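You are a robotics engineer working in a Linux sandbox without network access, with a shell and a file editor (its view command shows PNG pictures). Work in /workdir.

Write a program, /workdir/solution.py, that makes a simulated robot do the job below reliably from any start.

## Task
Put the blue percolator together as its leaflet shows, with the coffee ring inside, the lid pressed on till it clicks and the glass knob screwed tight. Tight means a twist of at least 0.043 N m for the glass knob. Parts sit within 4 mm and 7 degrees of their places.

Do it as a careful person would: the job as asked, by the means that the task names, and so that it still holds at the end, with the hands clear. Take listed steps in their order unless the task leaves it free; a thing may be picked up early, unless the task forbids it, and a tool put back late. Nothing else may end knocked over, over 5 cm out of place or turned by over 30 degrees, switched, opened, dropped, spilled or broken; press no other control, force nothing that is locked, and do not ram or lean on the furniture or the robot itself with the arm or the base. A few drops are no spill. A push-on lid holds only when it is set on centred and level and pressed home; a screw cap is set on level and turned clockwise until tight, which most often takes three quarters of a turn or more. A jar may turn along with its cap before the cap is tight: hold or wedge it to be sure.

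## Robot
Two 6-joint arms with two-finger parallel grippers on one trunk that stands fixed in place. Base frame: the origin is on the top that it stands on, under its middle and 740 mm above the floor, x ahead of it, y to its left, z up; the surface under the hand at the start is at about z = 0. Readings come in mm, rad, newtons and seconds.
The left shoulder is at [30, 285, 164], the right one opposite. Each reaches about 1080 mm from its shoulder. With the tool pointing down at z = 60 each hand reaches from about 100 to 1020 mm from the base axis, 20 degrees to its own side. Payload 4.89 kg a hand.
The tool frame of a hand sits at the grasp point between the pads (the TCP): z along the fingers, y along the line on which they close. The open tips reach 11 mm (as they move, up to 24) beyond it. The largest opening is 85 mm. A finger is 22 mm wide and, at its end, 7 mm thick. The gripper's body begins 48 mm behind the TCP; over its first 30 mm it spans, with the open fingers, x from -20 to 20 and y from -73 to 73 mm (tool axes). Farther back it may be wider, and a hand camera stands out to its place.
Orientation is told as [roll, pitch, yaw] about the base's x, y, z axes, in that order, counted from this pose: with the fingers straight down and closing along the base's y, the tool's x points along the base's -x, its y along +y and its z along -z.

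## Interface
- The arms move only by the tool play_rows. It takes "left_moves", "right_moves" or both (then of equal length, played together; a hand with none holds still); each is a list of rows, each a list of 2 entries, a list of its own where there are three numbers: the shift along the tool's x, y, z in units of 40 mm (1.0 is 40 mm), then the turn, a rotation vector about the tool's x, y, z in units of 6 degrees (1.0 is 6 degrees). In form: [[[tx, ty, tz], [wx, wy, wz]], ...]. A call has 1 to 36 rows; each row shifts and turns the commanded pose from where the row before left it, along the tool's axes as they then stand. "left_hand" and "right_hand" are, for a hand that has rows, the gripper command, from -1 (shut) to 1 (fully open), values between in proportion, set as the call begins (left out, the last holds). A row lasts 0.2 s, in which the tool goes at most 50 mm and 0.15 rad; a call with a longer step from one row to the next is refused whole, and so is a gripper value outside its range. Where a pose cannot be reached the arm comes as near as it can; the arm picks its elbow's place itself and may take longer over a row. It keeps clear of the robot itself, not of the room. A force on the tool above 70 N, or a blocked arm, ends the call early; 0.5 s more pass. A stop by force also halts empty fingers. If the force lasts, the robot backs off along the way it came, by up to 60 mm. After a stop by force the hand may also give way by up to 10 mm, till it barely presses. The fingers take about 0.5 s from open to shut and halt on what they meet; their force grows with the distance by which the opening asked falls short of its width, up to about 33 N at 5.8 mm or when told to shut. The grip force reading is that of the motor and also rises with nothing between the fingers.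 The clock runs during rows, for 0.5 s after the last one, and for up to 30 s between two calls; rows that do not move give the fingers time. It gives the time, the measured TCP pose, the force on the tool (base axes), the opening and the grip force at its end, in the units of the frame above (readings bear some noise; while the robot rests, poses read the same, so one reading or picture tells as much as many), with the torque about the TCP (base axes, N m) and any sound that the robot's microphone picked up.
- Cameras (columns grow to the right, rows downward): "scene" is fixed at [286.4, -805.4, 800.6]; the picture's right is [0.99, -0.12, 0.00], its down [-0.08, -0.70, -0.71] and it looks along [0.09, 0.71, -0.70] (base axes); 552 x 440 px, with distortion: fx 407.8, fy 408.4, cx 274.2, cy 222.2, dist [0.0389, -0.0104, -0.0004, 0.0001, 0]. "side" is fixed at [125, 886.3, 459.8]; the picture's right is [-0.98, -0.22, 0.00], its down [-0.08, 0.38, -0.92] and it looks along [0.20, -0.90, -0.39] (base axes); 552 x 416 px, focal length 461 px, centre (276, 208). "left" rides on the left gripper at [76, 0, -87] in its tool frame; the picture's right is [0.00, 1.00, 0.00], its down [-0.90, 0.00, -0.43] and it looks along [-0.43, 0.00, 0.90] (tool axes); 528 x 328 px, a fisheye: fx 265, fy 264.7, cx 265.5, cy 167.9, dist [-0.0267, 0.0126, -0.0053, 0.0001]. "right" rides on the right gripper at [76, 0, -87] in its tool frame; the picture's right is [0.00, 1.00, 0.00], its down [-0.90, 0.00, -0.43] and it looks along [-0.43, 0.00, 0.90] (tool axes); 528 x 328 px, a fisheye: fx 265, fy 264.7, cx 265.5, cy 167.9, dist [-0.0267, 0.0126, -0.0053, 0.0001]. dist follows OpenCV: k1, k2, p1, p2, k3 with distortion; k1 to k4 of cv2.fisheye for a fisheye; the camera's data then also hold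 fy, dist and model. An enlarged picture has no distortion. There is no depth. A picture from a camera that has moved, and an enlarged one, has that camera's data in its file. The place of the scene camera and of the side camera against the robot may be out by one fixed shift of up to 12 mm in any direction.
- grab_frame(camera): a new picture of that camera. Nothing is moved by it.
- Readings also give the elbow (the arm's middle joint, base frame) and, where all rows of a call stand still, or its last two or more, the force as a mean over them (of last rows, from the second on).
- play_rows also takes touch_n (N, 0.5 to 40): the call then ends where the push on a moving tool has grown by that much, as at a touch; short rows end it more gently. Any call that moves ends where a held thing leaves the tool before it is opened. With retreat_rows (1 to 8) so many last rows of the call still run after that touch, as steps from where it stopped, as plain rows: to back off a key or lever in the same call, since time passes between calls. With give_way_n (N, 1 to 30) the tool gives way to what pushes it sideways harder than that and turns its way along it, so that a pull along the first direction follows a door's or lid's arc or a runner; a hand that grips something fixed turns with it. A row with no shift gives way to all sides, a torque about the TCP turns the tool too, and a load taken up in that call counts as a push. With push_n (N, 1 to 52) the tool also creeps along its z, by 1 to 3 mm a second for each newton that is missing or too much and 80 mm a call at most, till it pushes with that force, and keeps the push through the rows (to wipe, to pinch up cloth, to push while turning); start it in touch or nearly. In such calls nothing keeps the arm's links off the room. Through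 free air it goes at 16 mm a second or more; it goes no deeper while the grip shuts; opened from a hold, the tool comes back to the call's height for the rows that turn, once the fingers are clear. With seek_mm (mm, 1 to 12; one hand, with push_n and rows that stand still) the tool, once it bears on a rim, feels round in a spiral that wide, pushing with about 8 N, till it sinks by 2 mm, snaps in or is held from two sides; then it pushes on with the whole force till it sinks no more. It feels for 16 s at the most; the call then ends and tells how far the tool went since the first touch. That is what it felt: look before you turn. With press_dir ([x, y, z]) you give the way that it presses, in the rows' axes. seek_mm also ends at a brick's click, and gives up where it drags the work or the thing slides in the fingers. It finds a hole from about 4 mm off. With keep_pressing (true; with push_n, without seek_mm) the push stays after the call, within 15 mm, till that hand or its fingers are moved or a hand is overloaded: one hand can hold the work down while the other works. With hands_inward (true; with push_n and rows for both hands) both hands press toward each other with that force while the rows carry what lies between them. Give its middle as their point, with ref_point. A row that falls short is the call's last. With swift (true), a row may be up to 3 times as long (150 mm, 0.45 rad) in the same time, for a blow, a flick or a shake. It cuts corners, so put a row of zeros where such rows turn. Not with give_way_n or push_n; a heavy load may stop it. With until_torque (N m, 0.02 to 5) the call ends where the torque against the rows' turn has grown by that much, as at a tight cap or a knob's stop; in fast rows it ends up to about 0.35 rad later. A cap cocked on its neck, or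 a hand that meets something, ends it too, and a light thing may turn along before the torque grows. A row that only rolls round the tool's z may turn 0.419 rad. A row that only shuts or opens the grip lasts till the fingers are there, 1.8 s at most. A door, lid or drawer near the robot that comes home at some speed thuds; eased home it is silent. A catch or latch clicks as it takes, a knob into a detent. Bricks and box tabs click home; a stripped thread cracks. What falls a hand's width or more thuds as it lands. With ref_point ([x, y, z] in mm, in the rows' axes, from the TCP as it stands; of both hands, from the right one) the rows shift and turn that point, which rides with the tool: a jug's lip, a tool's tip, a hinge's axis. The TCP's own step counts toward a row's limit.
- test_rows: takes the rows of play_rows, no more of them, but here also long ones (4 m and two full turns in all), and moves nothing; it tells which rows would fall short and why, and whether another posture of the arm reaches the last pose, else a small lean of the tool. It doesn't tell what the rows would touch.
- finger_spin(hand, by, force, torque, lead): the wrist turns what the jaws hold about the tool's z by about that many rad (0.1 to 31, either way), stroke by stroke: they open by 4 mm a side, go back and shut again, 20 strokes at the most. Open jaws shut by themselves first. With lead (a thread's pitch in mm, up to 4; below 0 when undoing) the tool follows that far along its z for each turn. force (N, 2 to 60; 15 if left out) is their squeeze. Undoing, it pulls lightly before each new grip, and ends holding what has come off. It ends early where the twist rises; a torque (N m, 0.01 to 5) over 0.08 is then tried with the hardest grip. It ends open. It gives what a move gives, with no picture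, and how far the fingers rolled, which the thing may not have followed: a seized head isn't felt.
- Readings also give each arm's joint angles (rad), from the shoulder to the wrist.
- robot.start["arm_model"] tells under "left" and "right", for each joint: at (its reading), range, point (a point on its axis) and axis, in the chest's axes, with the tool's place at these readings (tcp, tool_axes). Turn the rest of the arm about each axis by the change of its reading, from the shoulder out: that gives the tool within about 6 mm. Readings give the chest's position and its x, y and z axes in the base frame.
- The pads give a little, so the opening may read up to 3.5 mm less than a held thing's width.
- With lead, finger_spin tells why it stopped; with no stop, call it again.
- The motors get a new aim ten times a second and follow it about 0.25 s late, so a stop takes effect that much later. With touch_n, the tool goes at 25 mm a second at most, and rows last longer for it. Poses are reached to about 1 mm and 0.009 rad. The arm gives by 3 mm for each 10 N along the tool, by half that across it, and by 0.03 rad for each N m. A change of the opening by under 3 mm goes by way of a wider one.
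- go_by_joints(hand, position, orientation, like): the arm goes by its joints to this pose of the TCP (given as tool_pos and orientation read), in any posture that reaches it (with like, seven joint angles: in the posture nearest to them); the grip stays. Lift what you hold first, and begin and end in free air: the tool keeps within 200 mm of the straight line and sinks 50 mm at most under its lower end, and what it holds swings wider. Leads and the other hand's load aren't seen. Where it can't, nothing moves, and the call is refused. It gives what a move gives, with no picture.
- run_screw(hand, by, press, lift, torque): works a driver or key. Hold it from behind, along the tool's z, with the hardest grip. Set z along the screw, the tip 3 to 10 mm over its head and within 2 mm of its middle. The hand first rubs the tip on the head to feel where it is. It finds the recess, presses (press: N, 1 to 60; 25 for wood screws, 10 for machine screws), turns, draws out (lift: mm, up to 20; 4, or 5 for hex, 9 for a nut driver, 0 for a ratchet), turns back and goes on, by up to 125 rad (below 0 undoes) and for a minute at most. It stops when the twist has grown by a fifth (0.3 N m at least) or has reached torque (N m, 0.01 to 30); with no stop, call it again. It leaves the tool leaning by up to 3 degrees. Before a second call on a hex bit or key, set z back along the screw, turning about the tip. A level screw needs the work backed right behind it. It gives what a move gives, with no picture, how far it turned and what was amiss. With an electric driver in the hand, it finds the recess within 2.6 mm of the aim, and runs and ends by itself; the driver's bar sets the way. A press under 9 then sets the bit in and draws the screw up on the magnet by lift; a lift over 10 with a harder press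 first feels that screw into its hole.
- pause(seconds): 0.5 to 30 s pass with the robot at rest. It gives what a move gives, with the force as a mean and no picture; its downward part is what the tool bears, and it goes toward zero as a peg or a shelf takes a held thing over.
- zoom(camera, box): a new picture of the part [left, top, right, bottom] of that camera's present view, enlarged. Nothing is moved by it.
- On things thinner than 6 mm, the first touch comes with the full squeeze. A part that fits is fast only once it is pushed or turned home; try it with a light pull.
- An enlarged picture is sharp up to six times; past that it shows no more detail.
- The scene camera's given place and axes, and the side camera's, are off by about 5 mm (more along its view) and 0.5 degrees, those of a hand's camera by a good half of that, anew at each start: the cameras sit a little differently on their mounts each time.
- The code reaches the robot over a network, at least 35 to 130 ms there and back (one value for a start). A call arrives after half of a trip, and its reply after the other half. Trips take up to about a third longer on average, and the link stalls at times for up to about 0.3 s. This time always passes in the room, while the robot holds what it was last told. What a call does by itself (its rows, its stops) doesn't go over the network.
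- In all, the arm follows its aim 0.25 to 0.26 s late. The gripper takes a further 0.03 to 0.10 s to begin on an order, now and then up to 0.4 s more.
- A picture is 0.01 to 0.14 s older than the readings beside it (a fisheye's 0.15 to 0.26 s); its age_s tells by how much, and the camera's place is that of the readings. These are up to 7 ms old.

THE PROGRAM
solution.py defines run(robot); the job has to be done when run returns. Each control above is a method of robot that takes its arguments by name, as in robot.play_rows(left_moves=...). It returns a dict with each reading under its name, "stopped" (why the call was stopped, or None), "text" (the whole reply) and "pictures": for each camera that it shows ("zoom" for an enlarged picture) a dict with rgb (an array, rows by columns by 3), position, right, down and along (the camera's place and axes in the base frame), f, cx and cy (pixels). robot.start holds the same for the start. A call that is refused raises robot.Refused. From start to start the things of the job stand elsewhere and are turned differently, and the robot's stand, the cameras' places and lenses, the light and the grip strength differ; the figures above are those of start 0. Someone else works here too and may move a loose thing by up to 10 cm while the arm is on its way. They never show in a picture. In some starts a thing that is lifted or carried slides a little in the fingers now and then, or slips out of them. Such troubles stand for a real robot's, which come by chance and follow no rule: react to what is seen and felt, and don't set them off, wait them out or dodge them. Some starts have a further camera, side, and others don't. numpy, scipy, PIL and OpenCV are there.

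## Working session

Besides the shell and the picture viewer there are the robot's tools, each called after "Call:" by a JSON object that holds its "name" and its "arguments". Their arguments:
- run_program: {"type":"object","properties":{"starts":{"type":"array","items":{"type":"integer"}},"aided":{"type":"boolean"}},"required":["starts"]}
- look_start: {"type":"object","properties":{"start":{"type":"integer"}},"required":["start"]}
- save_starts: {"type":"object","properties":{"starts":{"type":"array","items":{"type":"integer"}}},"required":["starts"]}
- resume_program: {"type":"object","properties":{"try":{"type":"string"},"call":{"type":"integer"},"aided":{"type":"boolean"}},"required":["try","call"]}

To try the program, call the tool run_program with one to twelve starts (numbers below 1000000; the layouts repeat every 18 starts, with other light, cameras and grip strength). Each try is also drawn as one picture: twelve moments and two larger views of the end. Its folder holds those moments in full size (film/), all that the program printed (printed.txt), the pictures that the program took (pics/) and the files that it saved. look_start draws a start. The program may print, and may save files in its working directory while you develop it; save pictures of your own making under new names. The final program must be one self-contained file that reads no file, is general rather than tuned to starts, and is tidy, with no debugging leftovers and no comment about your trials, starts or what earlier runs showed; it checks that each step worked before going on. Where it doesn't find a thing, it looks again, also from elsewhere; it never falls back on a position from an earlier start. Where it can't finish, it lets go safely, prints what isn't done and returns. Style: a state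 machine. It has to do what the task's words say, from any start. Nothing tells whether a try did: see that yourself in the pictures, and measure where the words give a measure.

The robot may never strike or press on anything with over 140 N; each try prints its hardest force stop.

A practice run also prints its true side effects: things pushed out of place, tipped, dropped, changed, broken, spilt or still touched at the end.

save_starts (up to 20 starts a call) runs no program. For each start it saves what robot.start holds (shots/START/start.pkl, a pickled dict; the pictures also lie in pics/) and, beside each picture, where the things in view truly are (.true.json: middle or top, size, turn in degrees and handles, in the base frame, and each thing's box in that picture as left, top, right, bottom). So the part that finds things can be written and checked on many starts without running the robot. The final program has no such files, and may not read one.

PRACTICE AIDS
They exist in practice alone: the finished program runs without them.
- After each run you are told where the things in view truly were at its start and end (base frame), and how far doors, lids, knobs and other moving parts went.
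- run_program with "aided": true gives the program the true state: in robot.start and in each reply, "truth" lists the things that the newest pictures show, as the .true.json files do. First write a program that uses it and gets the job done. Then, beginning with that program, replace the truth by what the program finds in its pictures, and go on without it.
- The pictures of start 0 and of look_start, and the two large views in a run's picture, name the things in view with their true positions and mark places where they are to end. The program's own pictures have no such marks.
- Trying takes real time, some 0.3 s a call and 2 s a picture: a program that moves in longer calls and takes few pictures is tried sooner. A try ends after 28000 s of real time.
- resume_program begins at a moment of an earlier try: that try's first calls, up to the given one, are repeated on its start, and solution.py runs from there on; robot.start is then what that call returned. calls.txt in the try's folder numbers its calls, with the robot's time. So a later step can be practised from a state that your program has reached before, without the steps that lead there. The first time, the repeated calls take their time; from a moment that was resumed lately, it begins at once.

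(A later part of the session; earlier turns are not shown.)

```bash
cd /workdir; mkdir -p dev; cat > dev/base.py <<'EOF'
import numpy as np, cv2, pickle, time
from scipy.spatial.transform import Rotation as Rot
R0=np.diag([-1.,1.,-1.])
def rpy2R(o): return Rot.from_euler('xyz',o).as_matrix()@R0
def R2rpy(R): return Rot.from_matrix(R@R0).as_euler('xyz')
def down(yaw): return rpy2R([0,0,yaw])
class H:
    def __init__(s,robot):
        s.r=robot; s.last=robot.start
        s.cmd={h:(np.array(s.last[h+'_tool_pos'],float),rpy2R(s.last[h+'_orientation'])) for h in('left','right')}
        s.truth={}
        s.note(s.last)
    def note(s,rep):
        if 'left_tool_pos' in rep: s.last=rep
        tr=rep.get('truth')
        if tr:
            if isinstance(tr,dict): tr=tr.get('things',[])
            for t in tr: s.truth[t['name']]=t
        return rep
    def pose(s,h): return np.array(s.last[h+'_tool_pos'],float),rpy2R(s.last[h+'_orientation'])
    def rows(s,h,p,R,step=40,astep=0.14):
        p0,Ra=s.pose(h); p=np.array(p,float)
        if R is None: R=Ra
        w=Rot.from_matrix(Ra.T@R).as_rotvec()
        n=int(max(1,np.ceil(np.linalg.norm(p-p0)/step),np.ceil(np.linalg.norm(w)/astep)))
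        out=[]; Rc=Ra
        for i in range(n):
            out.append([(Rc.T@(p-p0)/n/40).tolist(),(w/n/np.radians(6)).tolist()])
            Rc=Rc@Rot.from_rotvec(w/n).as_matrix()
        return out
    def move(s,h,p,R=None,grip=None,step=40,still=0,**kw):
        rows=s.rows(h,p,R,step)+[[[0,0,0],[0,0,0]]]*still
        while rows:
            a={h+'_moves':rows[:36]}; rows=rows[36:]
            if grip is not None: a[h+'_hand']=grip
            rep=s.note(s.r.play_rows(**a,**kw))
            if rep['stopped']: break
        s.show(h,rep,p)
        return rep
    def show(s,h,rep,p=None):
        print(h,'t',rep.get('t'),'aim',None if p is None else np.round(p,1),'at',rep[h+'_tool_pos'],rep[h+'_orientation'],'F',rep[h+'_ft_force'],'T',rep[h+'_torque'],'w',rep[h+'_gripper_width'],rep[h+'_grasp_force'],'stop',rep['stopped'],'pics',list(rep.get('pictures',{})))
    def grip(s,h,g,n=3):
        rep=s.note(s.r.play_rows(**{h+'_moves':[[[0,0,0],[0,0,0]]]*n,h+'_hand':g})); s.show(h,rep); return rep
EOF
cat dev/base.py > solution.py; cat >> solution.py <<'EOF'
def run(robot):
    b=H(robot)
    print(robot.start.keys()); print(robot.start['truth'])
    t0=time.time()
    rep=b.move('left',[430,120,300],rpy2R([0,-0.3,0]))
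    print(rep['text'], rep.keys(), time.time()-t0)
    t0=time.time()
    rep=robot.grab_frame(camera='left'); print(rep['text'],rep.keys(), time.time()-t0)
    for box in ([110,40,290,200],[270,40,450,200]):
        t0=time.time()
        rep=robot.zoom(camera='left',box=box); print(rep['text'],rep.keys(), time.time()-t0)
        print({k:(v if k!='rgb' else v.shape) for k,v in rep['pictures']['zoom'].items()})
    for box in ([185,45,345,155],[185,45,270,105],[255,45,340,105],[185,100,270,155],[255,100,340,155]):
        rep=robot.zoom(camera='scene',box=box)
        print({k:(v if k!='rgb' else v.shape) for k,v in rep['pictures']['zoom'].items()})
EOF
```

```text
(no output)
```

Call:
{"name": "run_program", "arguments": {"starts": [3], "aided": true}}

```text
start 3: the program ran to its end; ended at 2 s after 9 calls; force stops 0; side effects: none; picture: runs/003_start3/film.png
truly, at the start (base frame, mm): enamel percolator pot middle [257.0, -39.0, 73.0], turned -88.0 degrees; pump stem middle [474.0, 356.0, 80.0], turned -22.0 degrees; basket spring middle [244.0, 89.0, 8.0], turned -62.0 degrees; coffee basket middle [421.0, 170.0, 23.0], turned -31.0 degrees; coffee filter ring middle [72.0, 216.0, 13.0], turned 100.0 degrees; spreader plate middle [410.0, -277.0, 9.0], turned -107.0 degrees; percolator lid middle [194.0, -249.0, 18.0], turned -90.0 degrees; glass knob middle [360.0, -134.0, 18.0], turned -79.0 degrees; percolator leaflet middle [640.0, -18.0, 133.0], turned -89.0 degrees
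truly, at the end (base frame, mm): enamel percolator pot middle [257.0, -39.0, 73.0], turned -88.0 degrees; pump stem middle [474.0, 356.0, 80.0], turned -22.0 degrees; basket spring middle [244.0, 89.0, 8.0], turned -62.0 degrees; coffee basket middle [421.0, 170.0, 23.0], turned -31.0 degrees; coffee filter ring middle [72.0, 216.0, 13.0], turned 100.0 degrees; spreader plate middle [410.0, -277.0, 9.0], turned -107.0 degrees; percolator lid middle [194.0, -249.0, 18.0], turned -90.0 degrees; glass knob middle [360.0, -134.0, 18.0], turned -79.0 degrees; percolator leaflet middle [640.0, -18.0, 133.0], turned -89.0 degrees
orque', 'right_gripper_width', 'right_grasp_force', 'right_joint angles', 'right_elbow', "left joints allow a turn about the tool's z of", 'chest position', 'chest axes', 'truth', 'pictures']) 1.4098691940307617
taken dict_keys(['stopped', 'text', 'taken', 'truth', 'pictures']) 1.7269642353057861
2.35 times; it has an f, cx and cy of its own dict_keys(['stopped', 'text', '2.35 times; it has an f, cx and cy of its own', 'truth', 'pictures']) 1.4492814540863037
{'position': array([332.7, 120. , 361.4]), 'right': array([0.0022, 1.    , 0.001 ]), 'down': array([ 0.737 , -0.0023,  0.6759]), 'along': array([ 6.759e-01, -7.000e-04, -7.370e-01]), 'f': 621.7, 'cx': 464.9, 'cy': 411.9, 'age_s': 0.242, 'rgb': (528, 528, 3)}
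2.12 times; it has an f, cx and cy of its own dict_keys(['stopped', 'text', '2.12 times; it has an f, cx and cy of its own', 'truth', 'pictures']) 1.463301420211792
{'position': array([332.8, 120.1, 361.4]), 'right': array([2.5e-03, 1.0e+00, 5.0e-04]), 'down': array([ 0.7371, -0.0022,  0.6758]), 'along': array([ 0.6758, -0.0013, -0.7371]), 'f': 562.9, 'cx': -9.8, 'cy': 408.5, 'age_s': 0.256, 'rgb': (528, 528, 3)}
{'position': array([-5.6200e+01, -6.0000e-01,  1.1732e+03]), 'right': array([-0.0701, -0.9975,  0.    ]), 'down': array([-0.9586,  0.0674, -0.2768]), 'along': array([ 0.2761, -0.0194, -0.9609]), 'f': 1309.0, 'cx': 307.6, 'cy': 640.7, 'age_s': 0.093, 'rgb': (443, 552, 3)}
{'position': array([-5.6200e+01, -6.0000e-01,  1.1732e+03]), 'right': array([-0.0701, -0.9975,  0.    ]), 'down': array([-0.9586,  0.0674, -0.2768]), 'along': array([ 0.2761, -0.0194, -0.9609]), 'f': 2467.7, 'cx': 578.9, 'cy': 1173.5, 'age_s': 0.097, 'rgb': (443, 552, 3)}
{'position': array([-5.6200e+01, -6.0000e-01,  1.1732e+03]), 'right': array([-0.0701, -0.9975,  0.    ]), 'down': array([-0.9586,  0.0674, -0.2768]), 'along': array([ 0.2761, -0.0194, -0.9609]), 'f': 2467.7, 'cx': 124.5, 'cy': 1173.9, 'age_s': 0.1, 'rgb': (443, 552, 3)}
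{'position': array([-5.6200e+01, -6.0000e-01,  1.1732e+03]), 'right': array([-0.0701, -0.9975,  0.    ]), 'down': array([-0.9586,  0.0674, -0.2768]), 'along': array([ 0.2761, -0.0194, -0.9609]), 'f': 2465.4, 'cx': 579.4, 'cy': 835.4, 'age_s': 0.071, 'rgb': (443, 552, 3)}
{'position': array([-5.6200e+01, -6.0000e-01,  1.1732e+03]), 'right': array([-0.0701, -0.9975,  0.    ]), 'down': array([-0.9586,  0.0674, -0.2768]), 'along': array([ 0.2761, -0.0194, -0.9609]), 'f': 2460.7, 'cx': 124.7, 'cy': 834.5, 'age_s': 0.084, 'rgb': (443, 552, 3)}
```

```bash
cd /workdir; ls runs/003_start3 runs/003_start3/pics; cat runs/003_start3/calls.txt; cat runs/003_start3/printed.txt | cut -c1-600 | head -40
```

```text
runs/003_start3:
calls.txt
film
film.png
pics
printed.txt
solution.py

runs/003_start3/pics:
000_left.json
000_left.png
000_right.json
000_right.png
000_scene.json
000_scene.png
000_side.json
000_side.png
002_left.json
002_left.png
003_zoom.json
003_zoom.png
004_zoom.json
004_zoom.png
005_zoom.json
005_zoom.png
006_zoom.json
006_zoom.png
007_zoom.json
007_zoom.png
008_zoom.json
008_zoom.png
009_zoom.json
009_zoom.png
1 1.6 s play_rows
2 1.7 s grab_frame
3 1.8 s zoom
4 1.8 s zoom
5 1.9 s zoom
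6 2.0 s zoom
7 2.1 s zoom
8 2.1 s zoom
9 2.2 s zoom
dict_keys(['stopped', 'text', 't', 'left_tool_pos', 'left_orientation', 'left_ft_force', 'left_torque', 'left_gripper_width', 'left_grasp_force', 'left_joint angles', 'left_elbow', 'right_tool_pos', 'right_orientation', 'right_ft_force', 'right_torque', 'right_gripper_width', 'right_grasp_force', 'right_joint angles', 'right_elbow', 'chest position', 'chest axes', 'truth', 'pictures', 'arm_model'])
[{'name': 'enamel percolator pot', 'centre': [257.0, -39.0, 73.0], 'size': [188.0, 122.0, 145.0], 'yaw': -88.0, 'tilt': 0, 'foot_top_z': [0.0, 145.0]}, {'name': 'pump stem', 'centre': [474.0, 356.0, 80.0], 'size': [80.0, 80.0, 159.0], 'yaw': -22.0, 'tilt': 0, 'foot_top_z': [0.0, 159.0]}, {'name': 'basket spring', 'centre': [244.0, 89.0, 8.0], 'size': [15.0, 15.0, 16.0], 'yaw': -62.0, 'tilt': 0, 'foot_top_z': [0.0, 16.0]}, {'name': 'coffee basket', 'centre': [421.0, 170.0, 23.0], 'size': [88.0, 88.0, 45.0], 'yaw': -31.0, 'tilt': 0, 'foot_top_z': [0.0, 45.0]}, {'name': 'coffee filter ring', 'cen
left t 1.6 aim [430 120 300] at [430.7, 120.3, 300.5] [0.003, -0.299, -0.002] F [-0.7, -0.1, 0.0] T [0.0, 0.01, 0.03] w 85.4 0.0 stop None pics []
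t: 1.6
left_tool_pos: [430.7, 120.3, 300.5]
left_orientation: [0.003, -0.299, -0.002]
left_ft_force: [-0.7, -0.1, 0.0]
left_torque: [0.0, 0.01, 0.03]
left_gripper_width: 85.4
left_grasp_force: 0.0
left_joint angles: [0.466, -0.185, 0.0, 1.953, 2.033, 1.705, 0.445]
left_elbow: [-12.8, 449.0, 583.0]
right_tool_pos: [662.1, -357.6, 301.1]
right_orientation: [-0.003, -0.002, 0.002]
right_ft_force: [1.1, -0.6, 0.8]
right_torque: [-0.03, -0.02, 0.0]
right_gripper_width: 85.1
right_grasp_force: 0.1
right_joint angles: [-0.119, 0.237, 0.0, 1.421, 1.658, 1.574, -0.12]
right_elbow: [161.1, -426.7, 576.6]
left joints allow a turn about the tool's z of: [3.491, -2.618]
chest position: [0.1, -0.1, 164.0]
chest axes: [[1.0, 0.0, 0.0], [0.0, 1.0, 0.0], [0.0, 0.0, 1.0]] dict_keys(['stopped', 'text', 't', 'left_tool_pos', 'left_orientation', 'left_ft_force', 'left_torque', 'left_gripper_width', 'left_grasp_force', 'left_joint angles', 'left_elbow', 'right_tool_pos', 'right_orientation', 'right_ft_force', 'right_torque', 'right_gripper_width', 'right_grasp_force', 'right_joint angles', 'right_elbow', "left joints allow a turn about the tool's z of", 'chest position', 'chest axes', 'truth', 'pictures']) 1.4098691940307617
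taken dict_keys(['stopped', 'text', 'taken', 'truth', 'pictures']) 1.7269642353057861
2.35 times; it has an f, cx and cy of its own dict_keys(['stopped', 'text', '2.35 times; it has an f, cx and cy of its own', 'truth', 'pictures']) 1.4492814540863037
{'position': array([332.7, 120. , 361.4]), 'right': array([0.0022, 1.    , 0.001 ]), 'down': array([ 0.737 , -0.0023,  0.6759]), 'along': array([ 6.759e-01, -7.000e-04, -7.370e-01]), 'f': 621.7, 'cx': 464.9, 'cy': 411.9, 'age_s': 0.242, 'rgb': (528, 528, 3)}
2.12 times; it has an f, cx and cy of its own dict_keys(['stopped', 'text', '2.12 times; it has an f, cx and cy of its own', 'truth', 'pictures']) 1.463301420211792
{'position': array([332.8, 120.1, 361.4]), 'right': array([2.5e-03, 1.0e+00, 5.0e-04]), 'down': array([ 0.7371, -0.0022,  0.6758]), 'along': array([ 0.6758, -0.0013, -0.7371]), 'f': 562.9, 'cx': -9.8, 'cy': 408.5, 'age_s': 0.256, 'rgb': (528, 528, 3)}
{'position': array([-5.6200e+01, -6.0000e-01,  1.1732e+03]), 'right': array([-0.0701, -0.9975,  0.    ]), 'down': array([-0.9586,  0.0674, -0.2768]), 'along': array([ 0.2761, -0.0194, -0.9609]), 'f': 1309.0, 'cx': 307.6, 'cy': 640.7, 'age_s': 0.093, 'rgb': (443, 552, 3)}
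{'position': array([-5.6200e+01, -6.0000e-01,  1.1732e+03]), 'right': array([-0.0701, -0.9975,  0.    ]), 'down': array([-0.9586,  0.0674, -0.2768]), 'along': array([ 0.2761, -0.0194, -0.9609]), 'f': 2467.7, 'cx': 578.9, 'cy': 1173.5, 'age_s': 0.097, 'rgb': (443, 552, 3)}
{'position': array([-5.6200e+01, -6.0000e-01,  1.1732e+03]), 'right': array([-0.0701, -0.9975,  0.    ]), 'down': array([-0.9586,  0.0674, -0.2768]), 'along': array([ 0.2761, -0.0194, -0.9609]), 'f': 2467.7, 'cx': 124.5, 'cy': 1173.9, 'age_s': 0.1, 'rgb': (443, 552, 3)}
{'position': array([-5.6200e+01, -6.0000e-01,  1.1732e+03]), 'right': array([-0.0701, -0.9975,  0.    ]), 'down': array([-0.9586,  0.0674, -0.2768]), 'along': array([ 0.2761, -0.0194, -0.9609]), 'f': 2465.4, 'cx': 579.4, 'cy': 835.4, 'age_s': 0.071, 'rgb': (443, 552, 3)}
{'position': array([-5.6200e+01, -6.0000e-01,  1.1732e+03]), 'right': array([-0.0701, -0.9975,  0.    ]), 'down': array([-0.9586,  0.0674, -0.2768]), 'along': array([ 0.2761, -0.0194, -0.9609]), 'f': 2460.7, 'cx': 124.7, 'cy': 834.5, 'age_s': 0.084, 'rgb': (443, 552, 3)}
```

```bash
cd /workdir; cat > dev/mont.py <<'EOF'
import sys,cv2,numpy as np,os
# usage: mont.py out cols scale files...
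out=sys.argv[1]; cols=int(sys.argv[2]); sc=float(sys.argv[3]); fs=sys.argv[4:]
ims=[cv2.imread(f) for f in fs]
ims=[cv2.resize(i,None,fx=sc,fy=sc,interpolation=cv2.INTER_AREA if sc<1 else cv2.INTER_CUBIC) for i in ims]
h=max(i.shape[0] for i in ims); w=max(i.shape[1] for i in ims)
rows=(len(ims)+cols-1)//cols
M=np.zeros((rows*h,cols*w,3),np.uint8)
for k,(i,f) in enumerate(zip(ims,fs)):
    r,c=divmod(k,cols); M[r*h:r*h+i.shape[0],c*w:c*w+i.shape[1]]=i
    cv2.putText(M,os.path.basename(f)[:-4],(c*w+3,r*h+12),0,0.42,(0,255,255),1)
cv2.imwrite(out,M)
EOF
P=runs/003_start3/pics; python3 dev/mont.py tmp/m.png 2 1.3 $P/006_zoom.png $P/007_zoom.png $P/008_zoom.png $P/009_zoom.png
```

```text
(no output)
```

View /workdir/tmp/m.png

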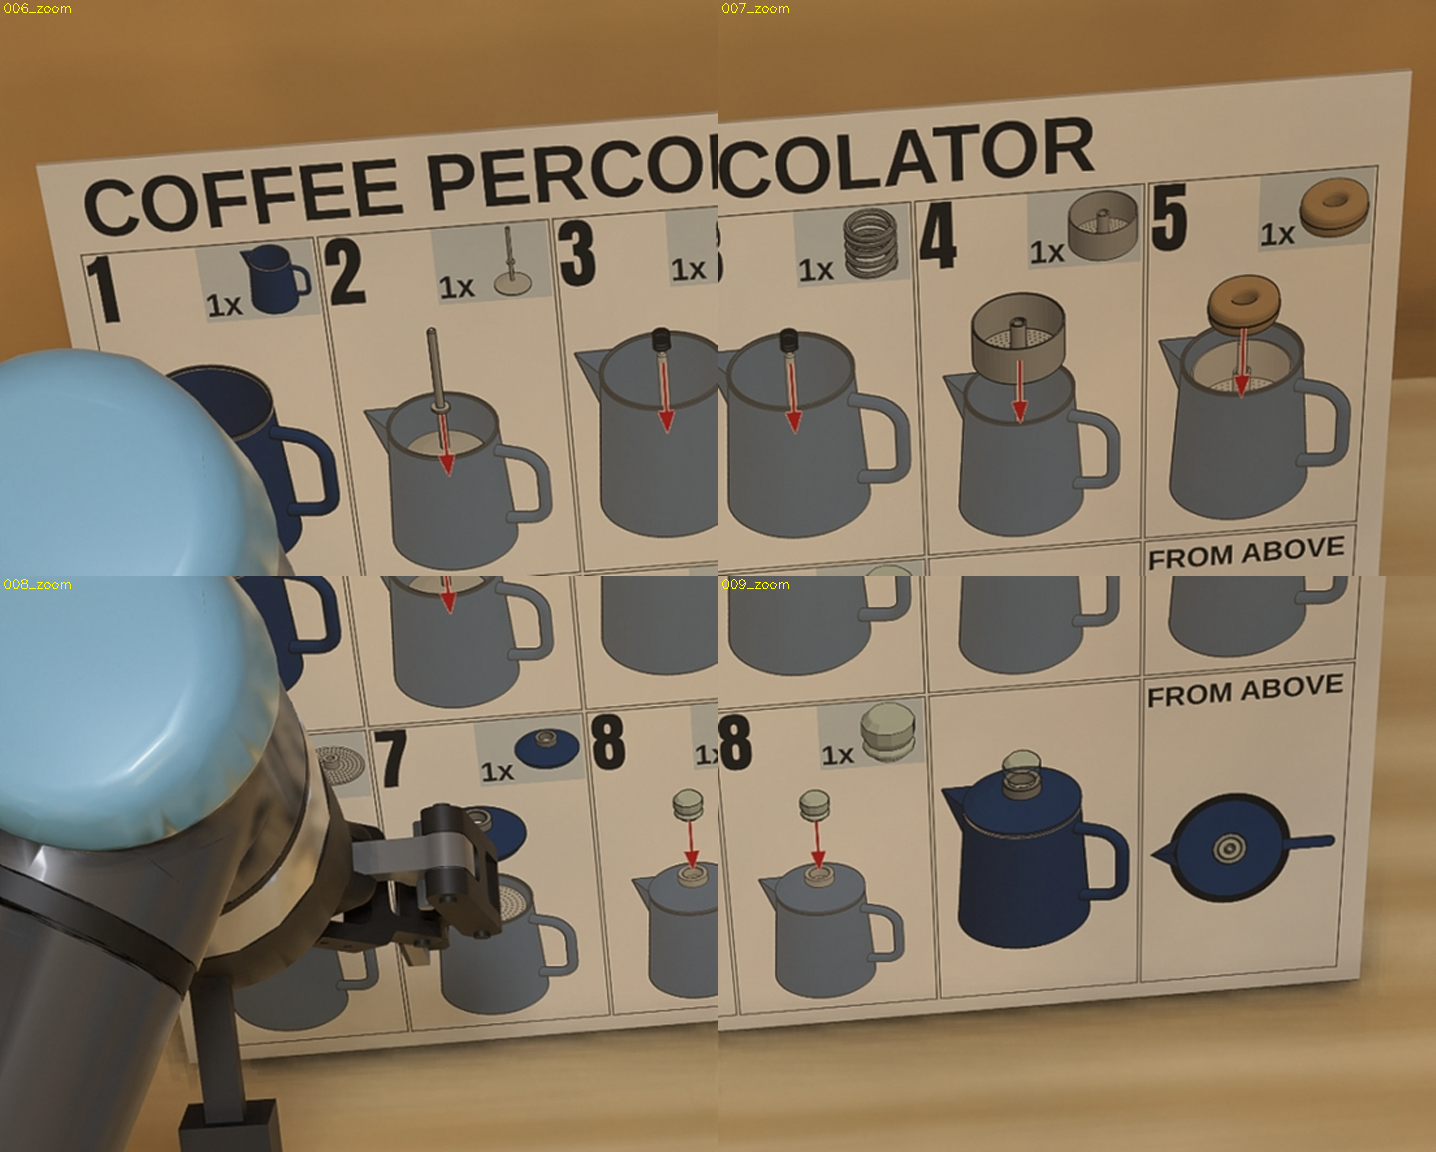

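```bash
cd /workdir; cat >> dev/base.py <<'EOF'
def project(pic,P):
    P=np.atleast_2d(P)-pic['position']
    x,y,z=P@pic['right'],P@pic['down'],P@pic['along']
    a,b=x/z,y/z; r=np.hypot(a,b)+1e-12
    m=pic.get('model'); k=pic.get('dist')
    if m=='fisheye':
        th=np.arctan2(np.hypot(x,y),z); d=th*(1+k[0]*th**2+k[1]*th**4+k[2]*th**6+k[3]*th**8); rr=np.hypot(x,y)+1e-12
        a,b=x/rr*d,y/rr*d
    elif m=='radial':
        r2=r*r; g=1+k[0]*r2+k[1]*r2**2+k[4]*r2**3
        a,b=a*g+2*k[2]*a*b+k[3]*(r2+2*a*a),b*g+k[2]*(r2+2*b*b)+2*k[3]*a*b
    return np.stack([pic['cx']+pic['f']*a,pic['cy']+pic.get('fy',pic['f'])*b],-1)
def zoom_at(b,cam,pic,P,rad):
    P=np.array(P,float); uv=project(pic,P)[0]; d=np.linalg.norm(P-pic['position']); r=pic['f']*rad/d
    h,w=pic['rgb'].shape[:2]
    box=[max(0,uv[0]-r),max(0,uv[1]-r),min(w,uv[0]+r),min(h,uv[1]+r)]
    try:
        rep=b.r.zoom(camera=cam,box=[int(round(v)) for v in box]); b.note(rep); return rep['pictures']['zoom']
    except b.r.Refused as e: print('refused',e,box)
def campic(b,h,pic0):
    p,R=b.pose(h); d=dict(pic0)
    d['position']=p+R@[76,0,-87]; d['right']=R@[0,1,0]; d['down']=R@[-0.9023,0,-0.4312]; d['along']=R@[-0.4312,0,0.9023]
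    return d
EOF
cat dev/base.py > solution.py; cat >> solution.py <<'EOF'
def run(robot):
    b=H(robot); S=robot.start['pictures']
    T=dict(b.truth)
    for n,t in T.items():
        if 'leaflet' in n: continue
        print(n)
        zoom_at(b,'side',S['side'],t['centre'],max(t['size'])*0.65)
    for n,t in T.items():
        if 'leaflet' in n: continue
        c=np.array(t['centre']); top=t['foot_top_z'][1]
        h='left' if c[1]>-100 else 'right'
        yaw=0
        p,_=b.pose(h)
        b.move(h,[c[0],c[1],300],down(yaw))
        b.move(h,[c[0],c[1],top+60],down(yaw))
        print(n)
        zoom_at(b,h,campic(b,h,S[h]),c,max(t['size'])*0.65)
        b.move(h,[c[0],c[1],300],down(yaw))
        if h=='right': b.move(h,[400,-400,300],down(0))
        else: b.move(h,[400,400,300],down(0))
EOF
```

```text
(no output)
```

Call:
{"name": "run_program", "arguments": {"starts": [0], "aided": true}}

```text
start 0: the program ran to its end; ended at 63 s after 48 calls; force stops 0; side effects: none; picture: runs/004_start0/film.png
truly, at the start (base frame, mm): enamel percolator pot middle [411.0, -202.0, 73.0], turned -178.0 degrees; pump stem middle [212.0, 64.0, 80.0], turned 154.0 degrees; basket spring middle [320.0, 429.0, 8.0], turned 142.0 degrees; coffee basket middle [353.0, -59.0, 23.0], turned -22.0 degrees; coffee filter ring middle [403.0, 212.0, 13.0], turned -110.0 degrees; spreader plate middle [216.0, -85.0, 9.0], turned 114.0 degrees; percolator lid middle [353.0, -435.0, 18.0], turned -64.0 degrees; glass knob middle [117.0, -252.0, 18.0], turned -83.0 degrees; percolator leaflet middle [633.0, 45.0, 133.0], turned -92.0 degrees
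truly, at the end (base frame, mm): enamel percolator pot middle [411.0, -202.0, 73.0], turned -178.0 degrees; pump stem middle [212.0, 64.0, 80.0], turned 154.0 degrees; basket spring middle [320.0, 429.0, 8.0], turned 142.0 degrees; coffee basket middle [353.0, -59.0, 23.0], turned -22.0 degrees; coffee filter ring middle [403.0, 212.0, 13.0], turned -110.0 degrees; spreader plate middle [216.0, -85.0, 9.0], turned 114.0 degrees; percolator lid middle [263.0, -394.0, 18.0], turned -59.0 degrees; glass knob middle [117.0, -252.0, 18.0], turned -83.0 degrees
stop None pics []
left t 32.6 aim [403. 212. 300.] at [400.2, 208.2, 295.2] [0.014, 0.002, -0.003] F [0.2, -0.3, -0.2] T [0.01, -0.02, 0.03] w 85.2 0.1 stop None pics []
left t 34.4 aim [403. 212.  86.] at [404.8, 212.3, 89.9] [0.0, 0.002, -0.002] F [-0.3, 0.0, 0.0] T [0.0, 0.01, 0.01] w 85.2 0.1 stop None pics []
coffee filter ring
left t 36.4 aim [403. 212. 300.] at [401.4, 213.1, 292.1] [-0.002, -0.007, -0.003] F [1.3, 0.2, -0.4] T [-0.02, 0.04, 0.02] w 85.2 0.0 stop None pics []
left t 38.0 aim [400 400 300] at [396.4, 398.9, 301.1] [-0.005, 0.0, 0.005] F [-0.3, -0.9, 0.9] T [-0.01, 0.03, 0.0] w 85.2 0.0 stop None pics []
left t 41.4 aim [216. -85. 300.] at [216.1, -86.0, 302.3] [0.002, 0.0, 0.005] F [-0.3, -0.1, 0.1] T [0.02, -0.03, 0.0] w 85.2 0.0 stop None pics []
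left t 43.2 aim [216. -85.  78.] at [219.2, -81.6, 77.8] [0.003, 0.0, -0.003] F [-0.5, -0.5, 0.7] T [0.05, -0.01, 0.01] w 85.2 0.0 stop None pics []
spreader plate
left t 45.2 aim [216. -85. 300.] at [211.8, -89.7, 298.4] [-0.002, 0.003, -0.003] F [0.2, 0.4, 0.1] T [0.01, 0.02, -0.01] w 85.2 0.0 stop None pics []
left t 48.6 aim [400 400 300] at [404.5, 400.4, 301.3] [-0.009, 0.003, -0.004] F [-0.1, 0.5, -0.3] T [-0.01, 0.06, 0.03] w 85.2 0.1 stop None pics []
right t 49.6 aim [ 353. -435.  300.] at [352.6, -436.1, 299.6] [0.002, -0.003, 0.0] F [-1.1, -0.2, 0.1] T [-0.02, -0.01, -0.01] w 85.2 0.0 stop None pics []
right t 51.4 aim [ 353. -435.   96.] at [354.8, -435.2, 96.2] [0.002, 0.002, 0.0] F [-0.4, -0.4, 0.2] T [0.02, -0.05, -0.01] w 85.2 0.1 stop None pics []
percolator lid
right t 53.4 aim [ 353. -435.  300.] at [353.2, -432.4, 296.7] [0.002, 0.002, 0.0] F [-0.1, 0.4, -1.2] T [-0.04, -0.03, -0.02] w 85.2 0.0 stop None pics []
right t 54.5 aim [ 400 -400  300] at [400.6, -400.7, 304.2] [-0.002, 0.0, 0.0] F [-1.4, -0.2, -0.1] T [0.04, 0.0, 0.02] w 85.2 0.0 stop None pics []
right t 57.2 aim [ 117. -252.  300.] at [116.3, -251.9, 299.4] [-0.004, 0.002, 0.0] F [0.3, 0.5, 0.5] T [-0.03, 0.02, 0.0] w 85.2 0.1 stop None pics []
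right t 58.8 aim [ 117. -252.   95.] at [117.1, -250.1, 155.3] [0.0, 0.002, -0.002] F [0.4, -0.6, 0.1] T [-0.04, -0.01, 0.01] w 85.2 0.1 stop None pics []
glass knob
right t 60.4 aim [ 117. -252.  300.] at [117.6, -251.2, 297.4] [0.002, -0.002, -0.002] F [0.0, 0.0, -0.9] T [0.01, 0.02, -0.03] w 85.2 0.0 stop None pics []
right t 62.8 aim [ 400 -400  300] at [398.4, -398.9, 301.1] [0.0, 0.002, 0.0] F [0.5, -0.1, -0.3] T [-0.02, 0.0, 0.0] w 85.2 0.1 stop None pics []
```

```bash
cd /workdir; P=runs/004_start0/pics; ls $P/*zoom.png; python3 dev/mont.py tmp/m.png 4 0.8 $(ls $P/*zoom.png | head -8); python3 dev/mont.py tmp/m2.png 4 0.8 $(ls $P/*zoom.png | tail -8); tail -n +1 runs/004_start0/printed.txt | head -30 | cut -c1-200
```

```text
runs/004_start0/pics/001_zoom.png
runs/004_start0/pics/002_zoom.png
runs/004_start0/pics/003_zoom.png
runs/004_start0/pics/004_zoom.png
runs/004_start0/pics/005_zoom.png
runs/004_start0/pics/006_zoom.png
runs/004_start0/pics/007_zoom.png
runs/004_start0/pics/008_zoom.png
runs/004_start0/pics/011_zoom.png
runs/004_start0/pics/018_zoom.png
runs/004_start0/pics/024_zoom.png
runs/004_start0/pics/030_zoom.png
runs/004_start0/pics/036_zoom.png
runs/004_start0/pics/043_zoom.png
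runs/004_start0/pics/049_zoom.png
runs/004_start0/pics/055_zoom.png
enamel percolator pot
pump stem
basket spring
coffee basket
coffee filter ring
spreader plate
percolator lid
glass knob
right t 3.1 aim [ 411. -202.  300.] at [411.1, -202.8, 300.1] [-0.002, -0.002, 0.0] F [0.4, -0.5, 0.1] T [-0.01, -0.05, 0.02] w 85.2 0.0 stop None pics []
right t 4.3 aim [ 411. -202.  205.] at [411.4, -202.4, 202.6] [0.0, 0.002, 0.0] F [-0.4, 0.1, 0.6] T [0.0, -0.01, 0.0] w 85.2 0.1 stop None pics []
enamel percolator pot
right t 5.7 aim [ 411. -202.  300.] at [411.9, -202.6, 303.1] [0.0, -0.002, 0.0] F [0.2, 0.3, -0.7] T [-0.01, -0.02, 0.01] w 85.2 0.0 stop None pics []
right t 7.3 aim [ 400 -400  300] at [396.4, -400.9, 301.0] [0.005, 0.0, 0.002] F [0.7, 0.2, -0.5] T [0.02, 0.01, -0.03] w 85.2 0.0 stop None pics []
left t 9.9 aim [212.  64. 300.] at [212.9, 62.0, 299.2] [0.002, -0.002, 0.002] F [0.7, -0.2, 0.0] T [-0.02, 0.0, -0.01] w 85.2 0.1 stop None pics []
left t 11.1 aim [212.  64. 219.] at [210.6, 65.5, 218.9] [0.002, 0.002, 0.0] F [0.1, -1.2, -0.3] T [-0.01, -0.03, -0.04] w 85.2 0.0 stop None pics []
pump stem
left t 12.4 aim [212.  64. 300.] at [211.3, 65.7, 302.4] [-0.002, 0.0, 0.0] F [-0.2, 0.1, 0.0] T [-0.01, 0.01, -0.02] w 85.2 0.0 stop None pics []
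left t 15.1 aim [400 400 300] at [402.9, 395.2, 296.3] [-0.004, 0.002, 0.0] F [0.4, -0.3, -0.4] T [0.06, 0.04, -0.04] w 85.2 0.0 stop None pics []
left t 16.3 aim [320. 429. 300.] at [320.8, 430.9, 301.4] [-0.002, -0.004, 0.0] F [0.2, -0.1, 0.3] T [0.02, -0.02, -0.03] w 85.2 0.0 stop None pics []
left t 18.2 aim [320. 429.  76.] at [318.6, 430.7, 78.7] [-0.002, 0.002, 0.0] F [-0.4, -1.1, 0.9] T [0.0, -0.01, -0.02] w 85.2 0.0 stop None pics []
basket spring
left t 20.1 aim [320. 429. 300.] at [318.9, 428.3, 296.8] [0.007, 0.0, 0.0] F [0.2, 0.4, 0.4] T [-0.02, -0.03, -0.02] w 85.2 0.0 stop None pics []
left t 21.4 aim [400 400 300] at [400.6, 401.4, 299.4] [-0.002, 0.005, 0.002] F [-0.1, 1.0, 0.0] T [0.02, -0.04, 0.01] w 85.2 0.0 stop None pics []
left t 24.5 aim [353. -59. 300.] at [351.0, -62.8, 300.5] [0.002, -0.003, -0.004] F [0.8, 0.4, -0.6] T [-0.01, -0.02, -0.03] w 85.2 0.1 stop None pics []
left t 26.2 aim [353. -59. 105.] at [350.9, -57.6, 104.7] [0.0, -0.002, -0.004] F [0.0, 0.0, 0.5] T [0.0, -0.01, -0.01] w 85.2 0.0 stop None pics []
coffee basket
left t 27.9 aim [353. -59. 300.] at [354.2, -57.1, 298.3] [-0.005, 0.0, 0.005] F [0.0, 0.4, -0.1] T [0.03, 0.02, 0.02] w 85.2 0.0 stop None pics []
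left t 30.9 aim [400 400 300] at [402.7, 402.7, 306.2] [-0.005, 0.002, 0.005] F [-0.1, 0.2, 0.0] T [0.03, 0.0, 0.01] w 85.2 0.0 stop None pics []
left t 32.6 aim [403. 212. 300.] at [400.2, 208.2, 295.2] [0.014, 0.002, -0.003] F [0.2, -0.3, -0.2] T [0.01, -0.02, 0.03] w 85.2 0.1 stop None pics []
left t 34.4 aim [403. 212.  86.] at [404.8, 212.3, 89.9] [0.0, 0.002, -0.002] F [-0.3, 0.0, 0.0] T [0.0, 0.01, 0.01] w 85.2 0.1 stop None pics []
```

View /workdir/tmp/m.png

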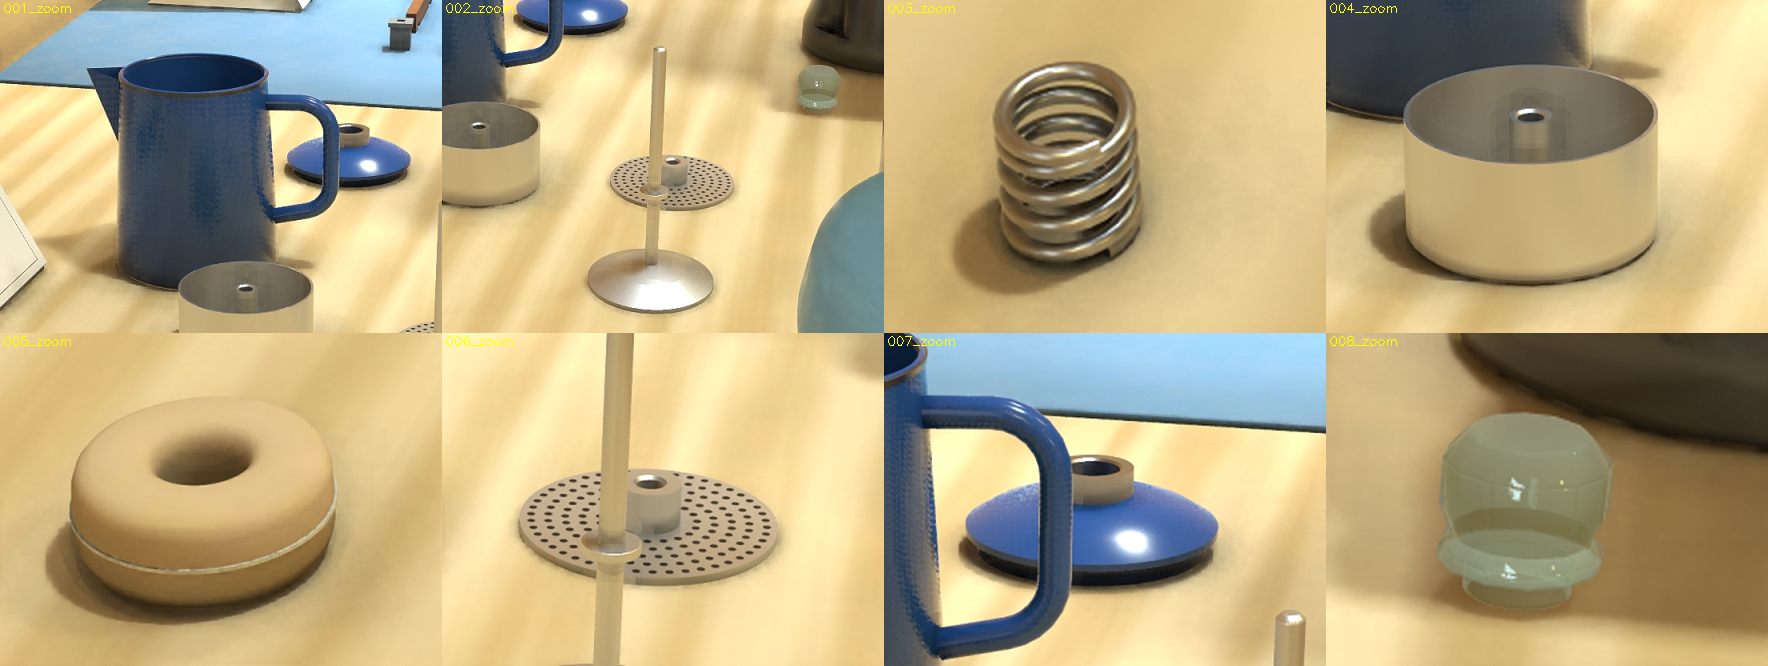

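View /workdir/tmp/m2.png

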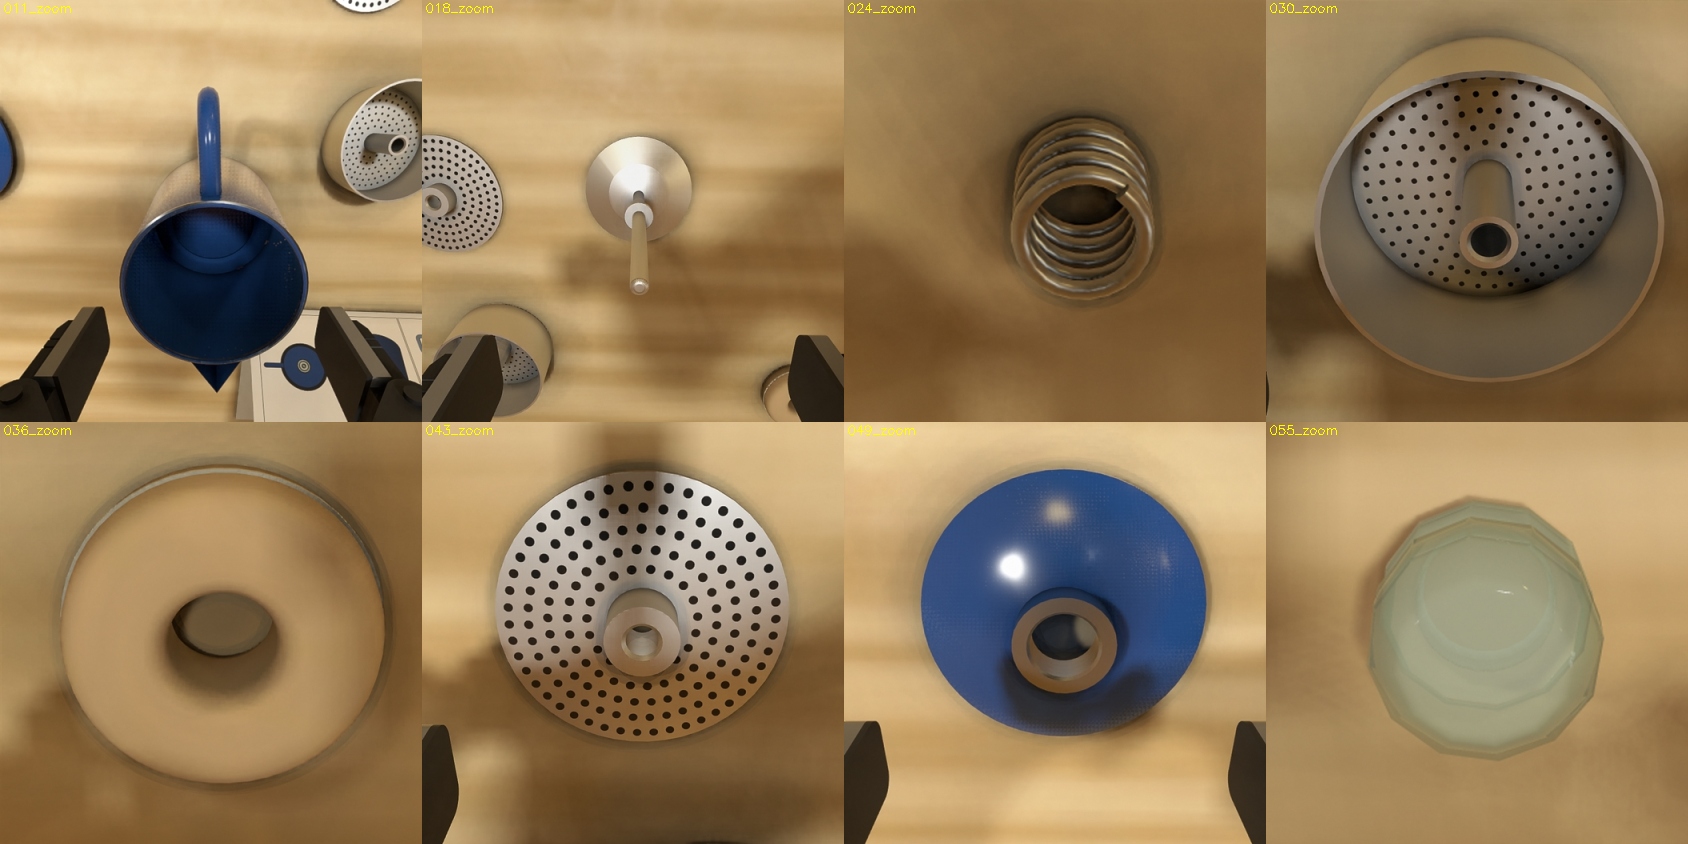

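```bash
cd /workdir; cat dev/base.py > solution.py; cat >> solution.py <<'EOF'
def run(robot):
    b=H(robot); S=robot.start['pictures']
    Z=[[0,0,0],[0,0,0]]
    def play(rows,**k):
        t0=time.time()
        rep=b.note(robot.play_rows(left_moves=rows,**k)); p=rep['left_tool_pos']
        print(len(rows),np.round(np.sum([r[0] for r in rows],0)*40,1),'->',rep['t'],p,rep['left_orientation'],rep['left_ft_force'],round(time.time()-t0,1)); return rep
    def pause():
        rep=b.note(robot.pause(seconds=0.5)); print('   pause',rep['t'],rep['left_tool_pos'],rep['left_orientation'],rep['left_ft_force'])
    print(b.pose('left')[0])
    play([[[1,0,0],[0,0,0]]]*5); pause(); pause()
    play([[[0,0,1],[0,0,0]]]*3); pause(); play([Z]*2)
    play([[[0,0,-1],[0,0,0]]]*3+[Z]*2); pause()
    play([[[0,1,0],[0,0,0]]]*5+[Z]*2); pause()
    play([[[0,-1,0],[0,0,0]]]*5+[Z]*2); pause()
    for k in range(4): play([[[0.0125,0,0],[0,0,0]]])
    for k in range(4): play([[[0,0.0125,0],[0,0,0]]])
    for k in range(4): play([[[0,0,0.0125],[0,0,0]]])
    for k in range(3):
        play([[[0,0,1],[0,0,0]]]*3+[Z]*2)
        play([[[0,0,-1],[0,0,0]]]*3+[Z]*2)
    play([[[0,0,0],[0,0,3.75]]]*4); pause()
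    play([[[0,0,0],[0,0,-3.75]]]*8); pause()
    play([[[0,0,0],[0,0,3.75]]]*4); pause()
    print(robot.test_rows(left_moves=[[[5,0,0],[0,0,0]],[[0,0,7],[0,0,0]],[[0,5,0],[0,0,0]]]))
    print(robot.test_rows(left_moves=[[[0,0,0],[0,0,20]],[[0,0,0],[0,0,20]]]))
    print(robot.test_rows(left_moves=[[[0,0,1],[0,0,0]]]))
    t0=time.time()
    rep=robot.go_by_joints(hand='left',position=[300,0,250],orientation=[0,0,-1.0]); print(rep['text'],time.time()-t0)
    pause()
EOF
```

```text
(no output)
```

Call:
{"name": "run_program", "arguments": {"starts": [0]}}

```text
start 0: the program ran to its end; ended at 48 s after 41 calls; force stops 0; side effects: none; picture: runs/005_start0/film.png
truly, at the start (base frame, mm): enamel percolator pot middle [411.0, -202.0, 73.0], turned -178.0 degrees; pump stem middle [212.0, 64.0, 80.0], turned 154.0 degrees; basket spring middle [320.0, 429.0, 8.0], turned 142.0 degrees; coffee basket middle [353.0, -59.0, 23.0], turned -22.0 degrees; coffee filter ring middle [403.0, 212.0, 13.0], turned -110.0 degrees; spreader plate middle [216.0, -85.0, 9.0], turned 114.0 degrees; percolator lid middle [353.0, -435.0, 18.0], turned -64.0 degrees; glass knob middle [117.0, -252.0, 18.0], turned -83.0 degrees; percolator leaflet middle [633.0, 45.0, 133.0], turned -92.0 degrees
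truly, at the end (base frame, mm): enamel percolator pot middle [411.0, -202.0, 73.0], turned -178.0 degrees; pump stem middle [212.0, 64.0, 80.0], turned 154.0 degrees; basket spring middle [320.0, 429.0, 8.0], turned 142.0 degrees; coffee basket middle [353.0, -59.0, 23.0], turned -22.0 degrees; coffee filter ring middle [403.0, 212.0, 13.0], turned -110.0 degrees; spreader plate middle [216.0, -85.0, 9.0], turned 114.0 degrees; percolator lid middle [353.0, -435.0, 18.0], turned -64.0 degrees; glass knob middle [117.0, -252.0, 18.0], turned -83.0 degrees; percolator leaflet middle [633.0, 45.0, 133.0], turned -92.0 degrees
8, 341.5] [0.0, 0.0, 0.0] [-1.2, -0.6, 0.9] 1.4
5 [  0   0 120] -> 31.3 [330.0, 181.9, 222.8] [0.0, 0.0, 0.0] [0.1, 0.0, 0.3] 1.8
5 [   0    0 -120] -> 33.0 [330.0, 180.3, 341.0] [0.0, 0.0, 0.0] [-0.6, -0.8, 0.9] 1.1
5 [  0   0 120] -> 34.6 [329.8, 177.5, 220.8] [0.0, 0.0, 0.0] [0.3, 0.2, -0.8] 1.4
5 [   0    0 -120] -> 36.3 [329.5, 178.1, 341.6] [0.0, 0.0, 0.0] [-0.2, -0.1, 0.0] 1.2
4 [0 0 0] -> 37.7 [330.0, 177.9, 341.5] [-0.002, 0.0, -1.576] [0.2, 0.2, 0.2] 1.8
   pause 38.8 [330.0, 177.9, 341.5] [-0.002, 0.0, -1.571] [0.1, 1.6, 0.3]
8 [0 0 0] -> 41.1 [331.0, 178.9, 342.0] [0.002, -0.001, 1.572] [-0.5, 0.5, -0.3] 1.9
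   pause 42.2 [331.2, 178.8, 342.0] [0.002, -0.001, 1.571] [-0.8, 0.6, 0.1]
4 [0 0 0] -> 43.6 [330.0, 179.4, 342.7] [0.0, -0.002, -0.004] [0.4, -0.2, 0.2] 1.6
   pause 44.7 [330.2, 179.5, 342.7] [0.0, -0.002, 0.0] [0.3, 0.4, -0.6]
{'stopped': None, 'text': "left hand would fall short: row 3 (row 3: the arm would meet the robot's body; short by 161.0 mm and 0.0 rad; no clear posture reaches the last pose from here)", 'left hand would fall short': "row 3 (row 3: the arm would meet the robot's body; short by 161.0 mm and 0.0 rad; no clear posture reaches the last pose from here)", 'pictures': {}}
{'stopped': None, 'text': 'left hand would fall short: row 2 (row 2: joint 6 at its end (1 is at the shoulder); short by 1.0 mm and 0.768 rad; another posture of the arm reaches the last pose)', 'left hand would fall short': 'row 2 (row 2: joint 6 at its end (1 is at the shoulder); short by 1.0 mm and 0.768 rad; another posture of the arm reaches the last pose)', 'pictures': {}}
{'stopped': None, 'text': 'every row is in reach', 'every row is in reach': '', 'pictures': {}}
t: 46.5
left_tool_pos: [300.3, -0.3, 250.3]
left_orientation: [0.005, 0.0, -0.997]
left_ft_force: [0.7, -0.4, 0.2]
left_torque: [-0.01, 0.0, -0.02]
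left_gripper_width: 85.2
left_grasp_force: 0.0
left_joint angles: [0.773, -0.035, 0.0, 1.854, 1.82, 1.576, -0.223]
left_elbow: [43.4, 422.9, 587.4]
right_tool_pos: [583.4, -316.8, 386.7]
right_orientation: [0.0, 0.0, 0.0]
right_ft_force: [0.1, 0.5, 0.3]
right_torque: [-0.01, 0.03, 0.04]
right_gripper_width: 85.2
right_grasp_force: 0.1
right_joint angles: [-0.059, 0.063, 0.0, 1.405, 1.468, 1.571, -0.059]
right_elbow: [86.8, -417.4, 589.6]
chest position: [-0.0, 0.1, 164.1]
chest axes: [[1.0, -0.0001, 0.0], [0.0001, 1.0, 0.0], [0.0, 0.0, 1.0]] 1.0128955841064453
   pause 47.6 [300.3, -0.3, 249.9] [0.002, -0.004, -0.998] [-0.8, -0.8, -0.2]
```

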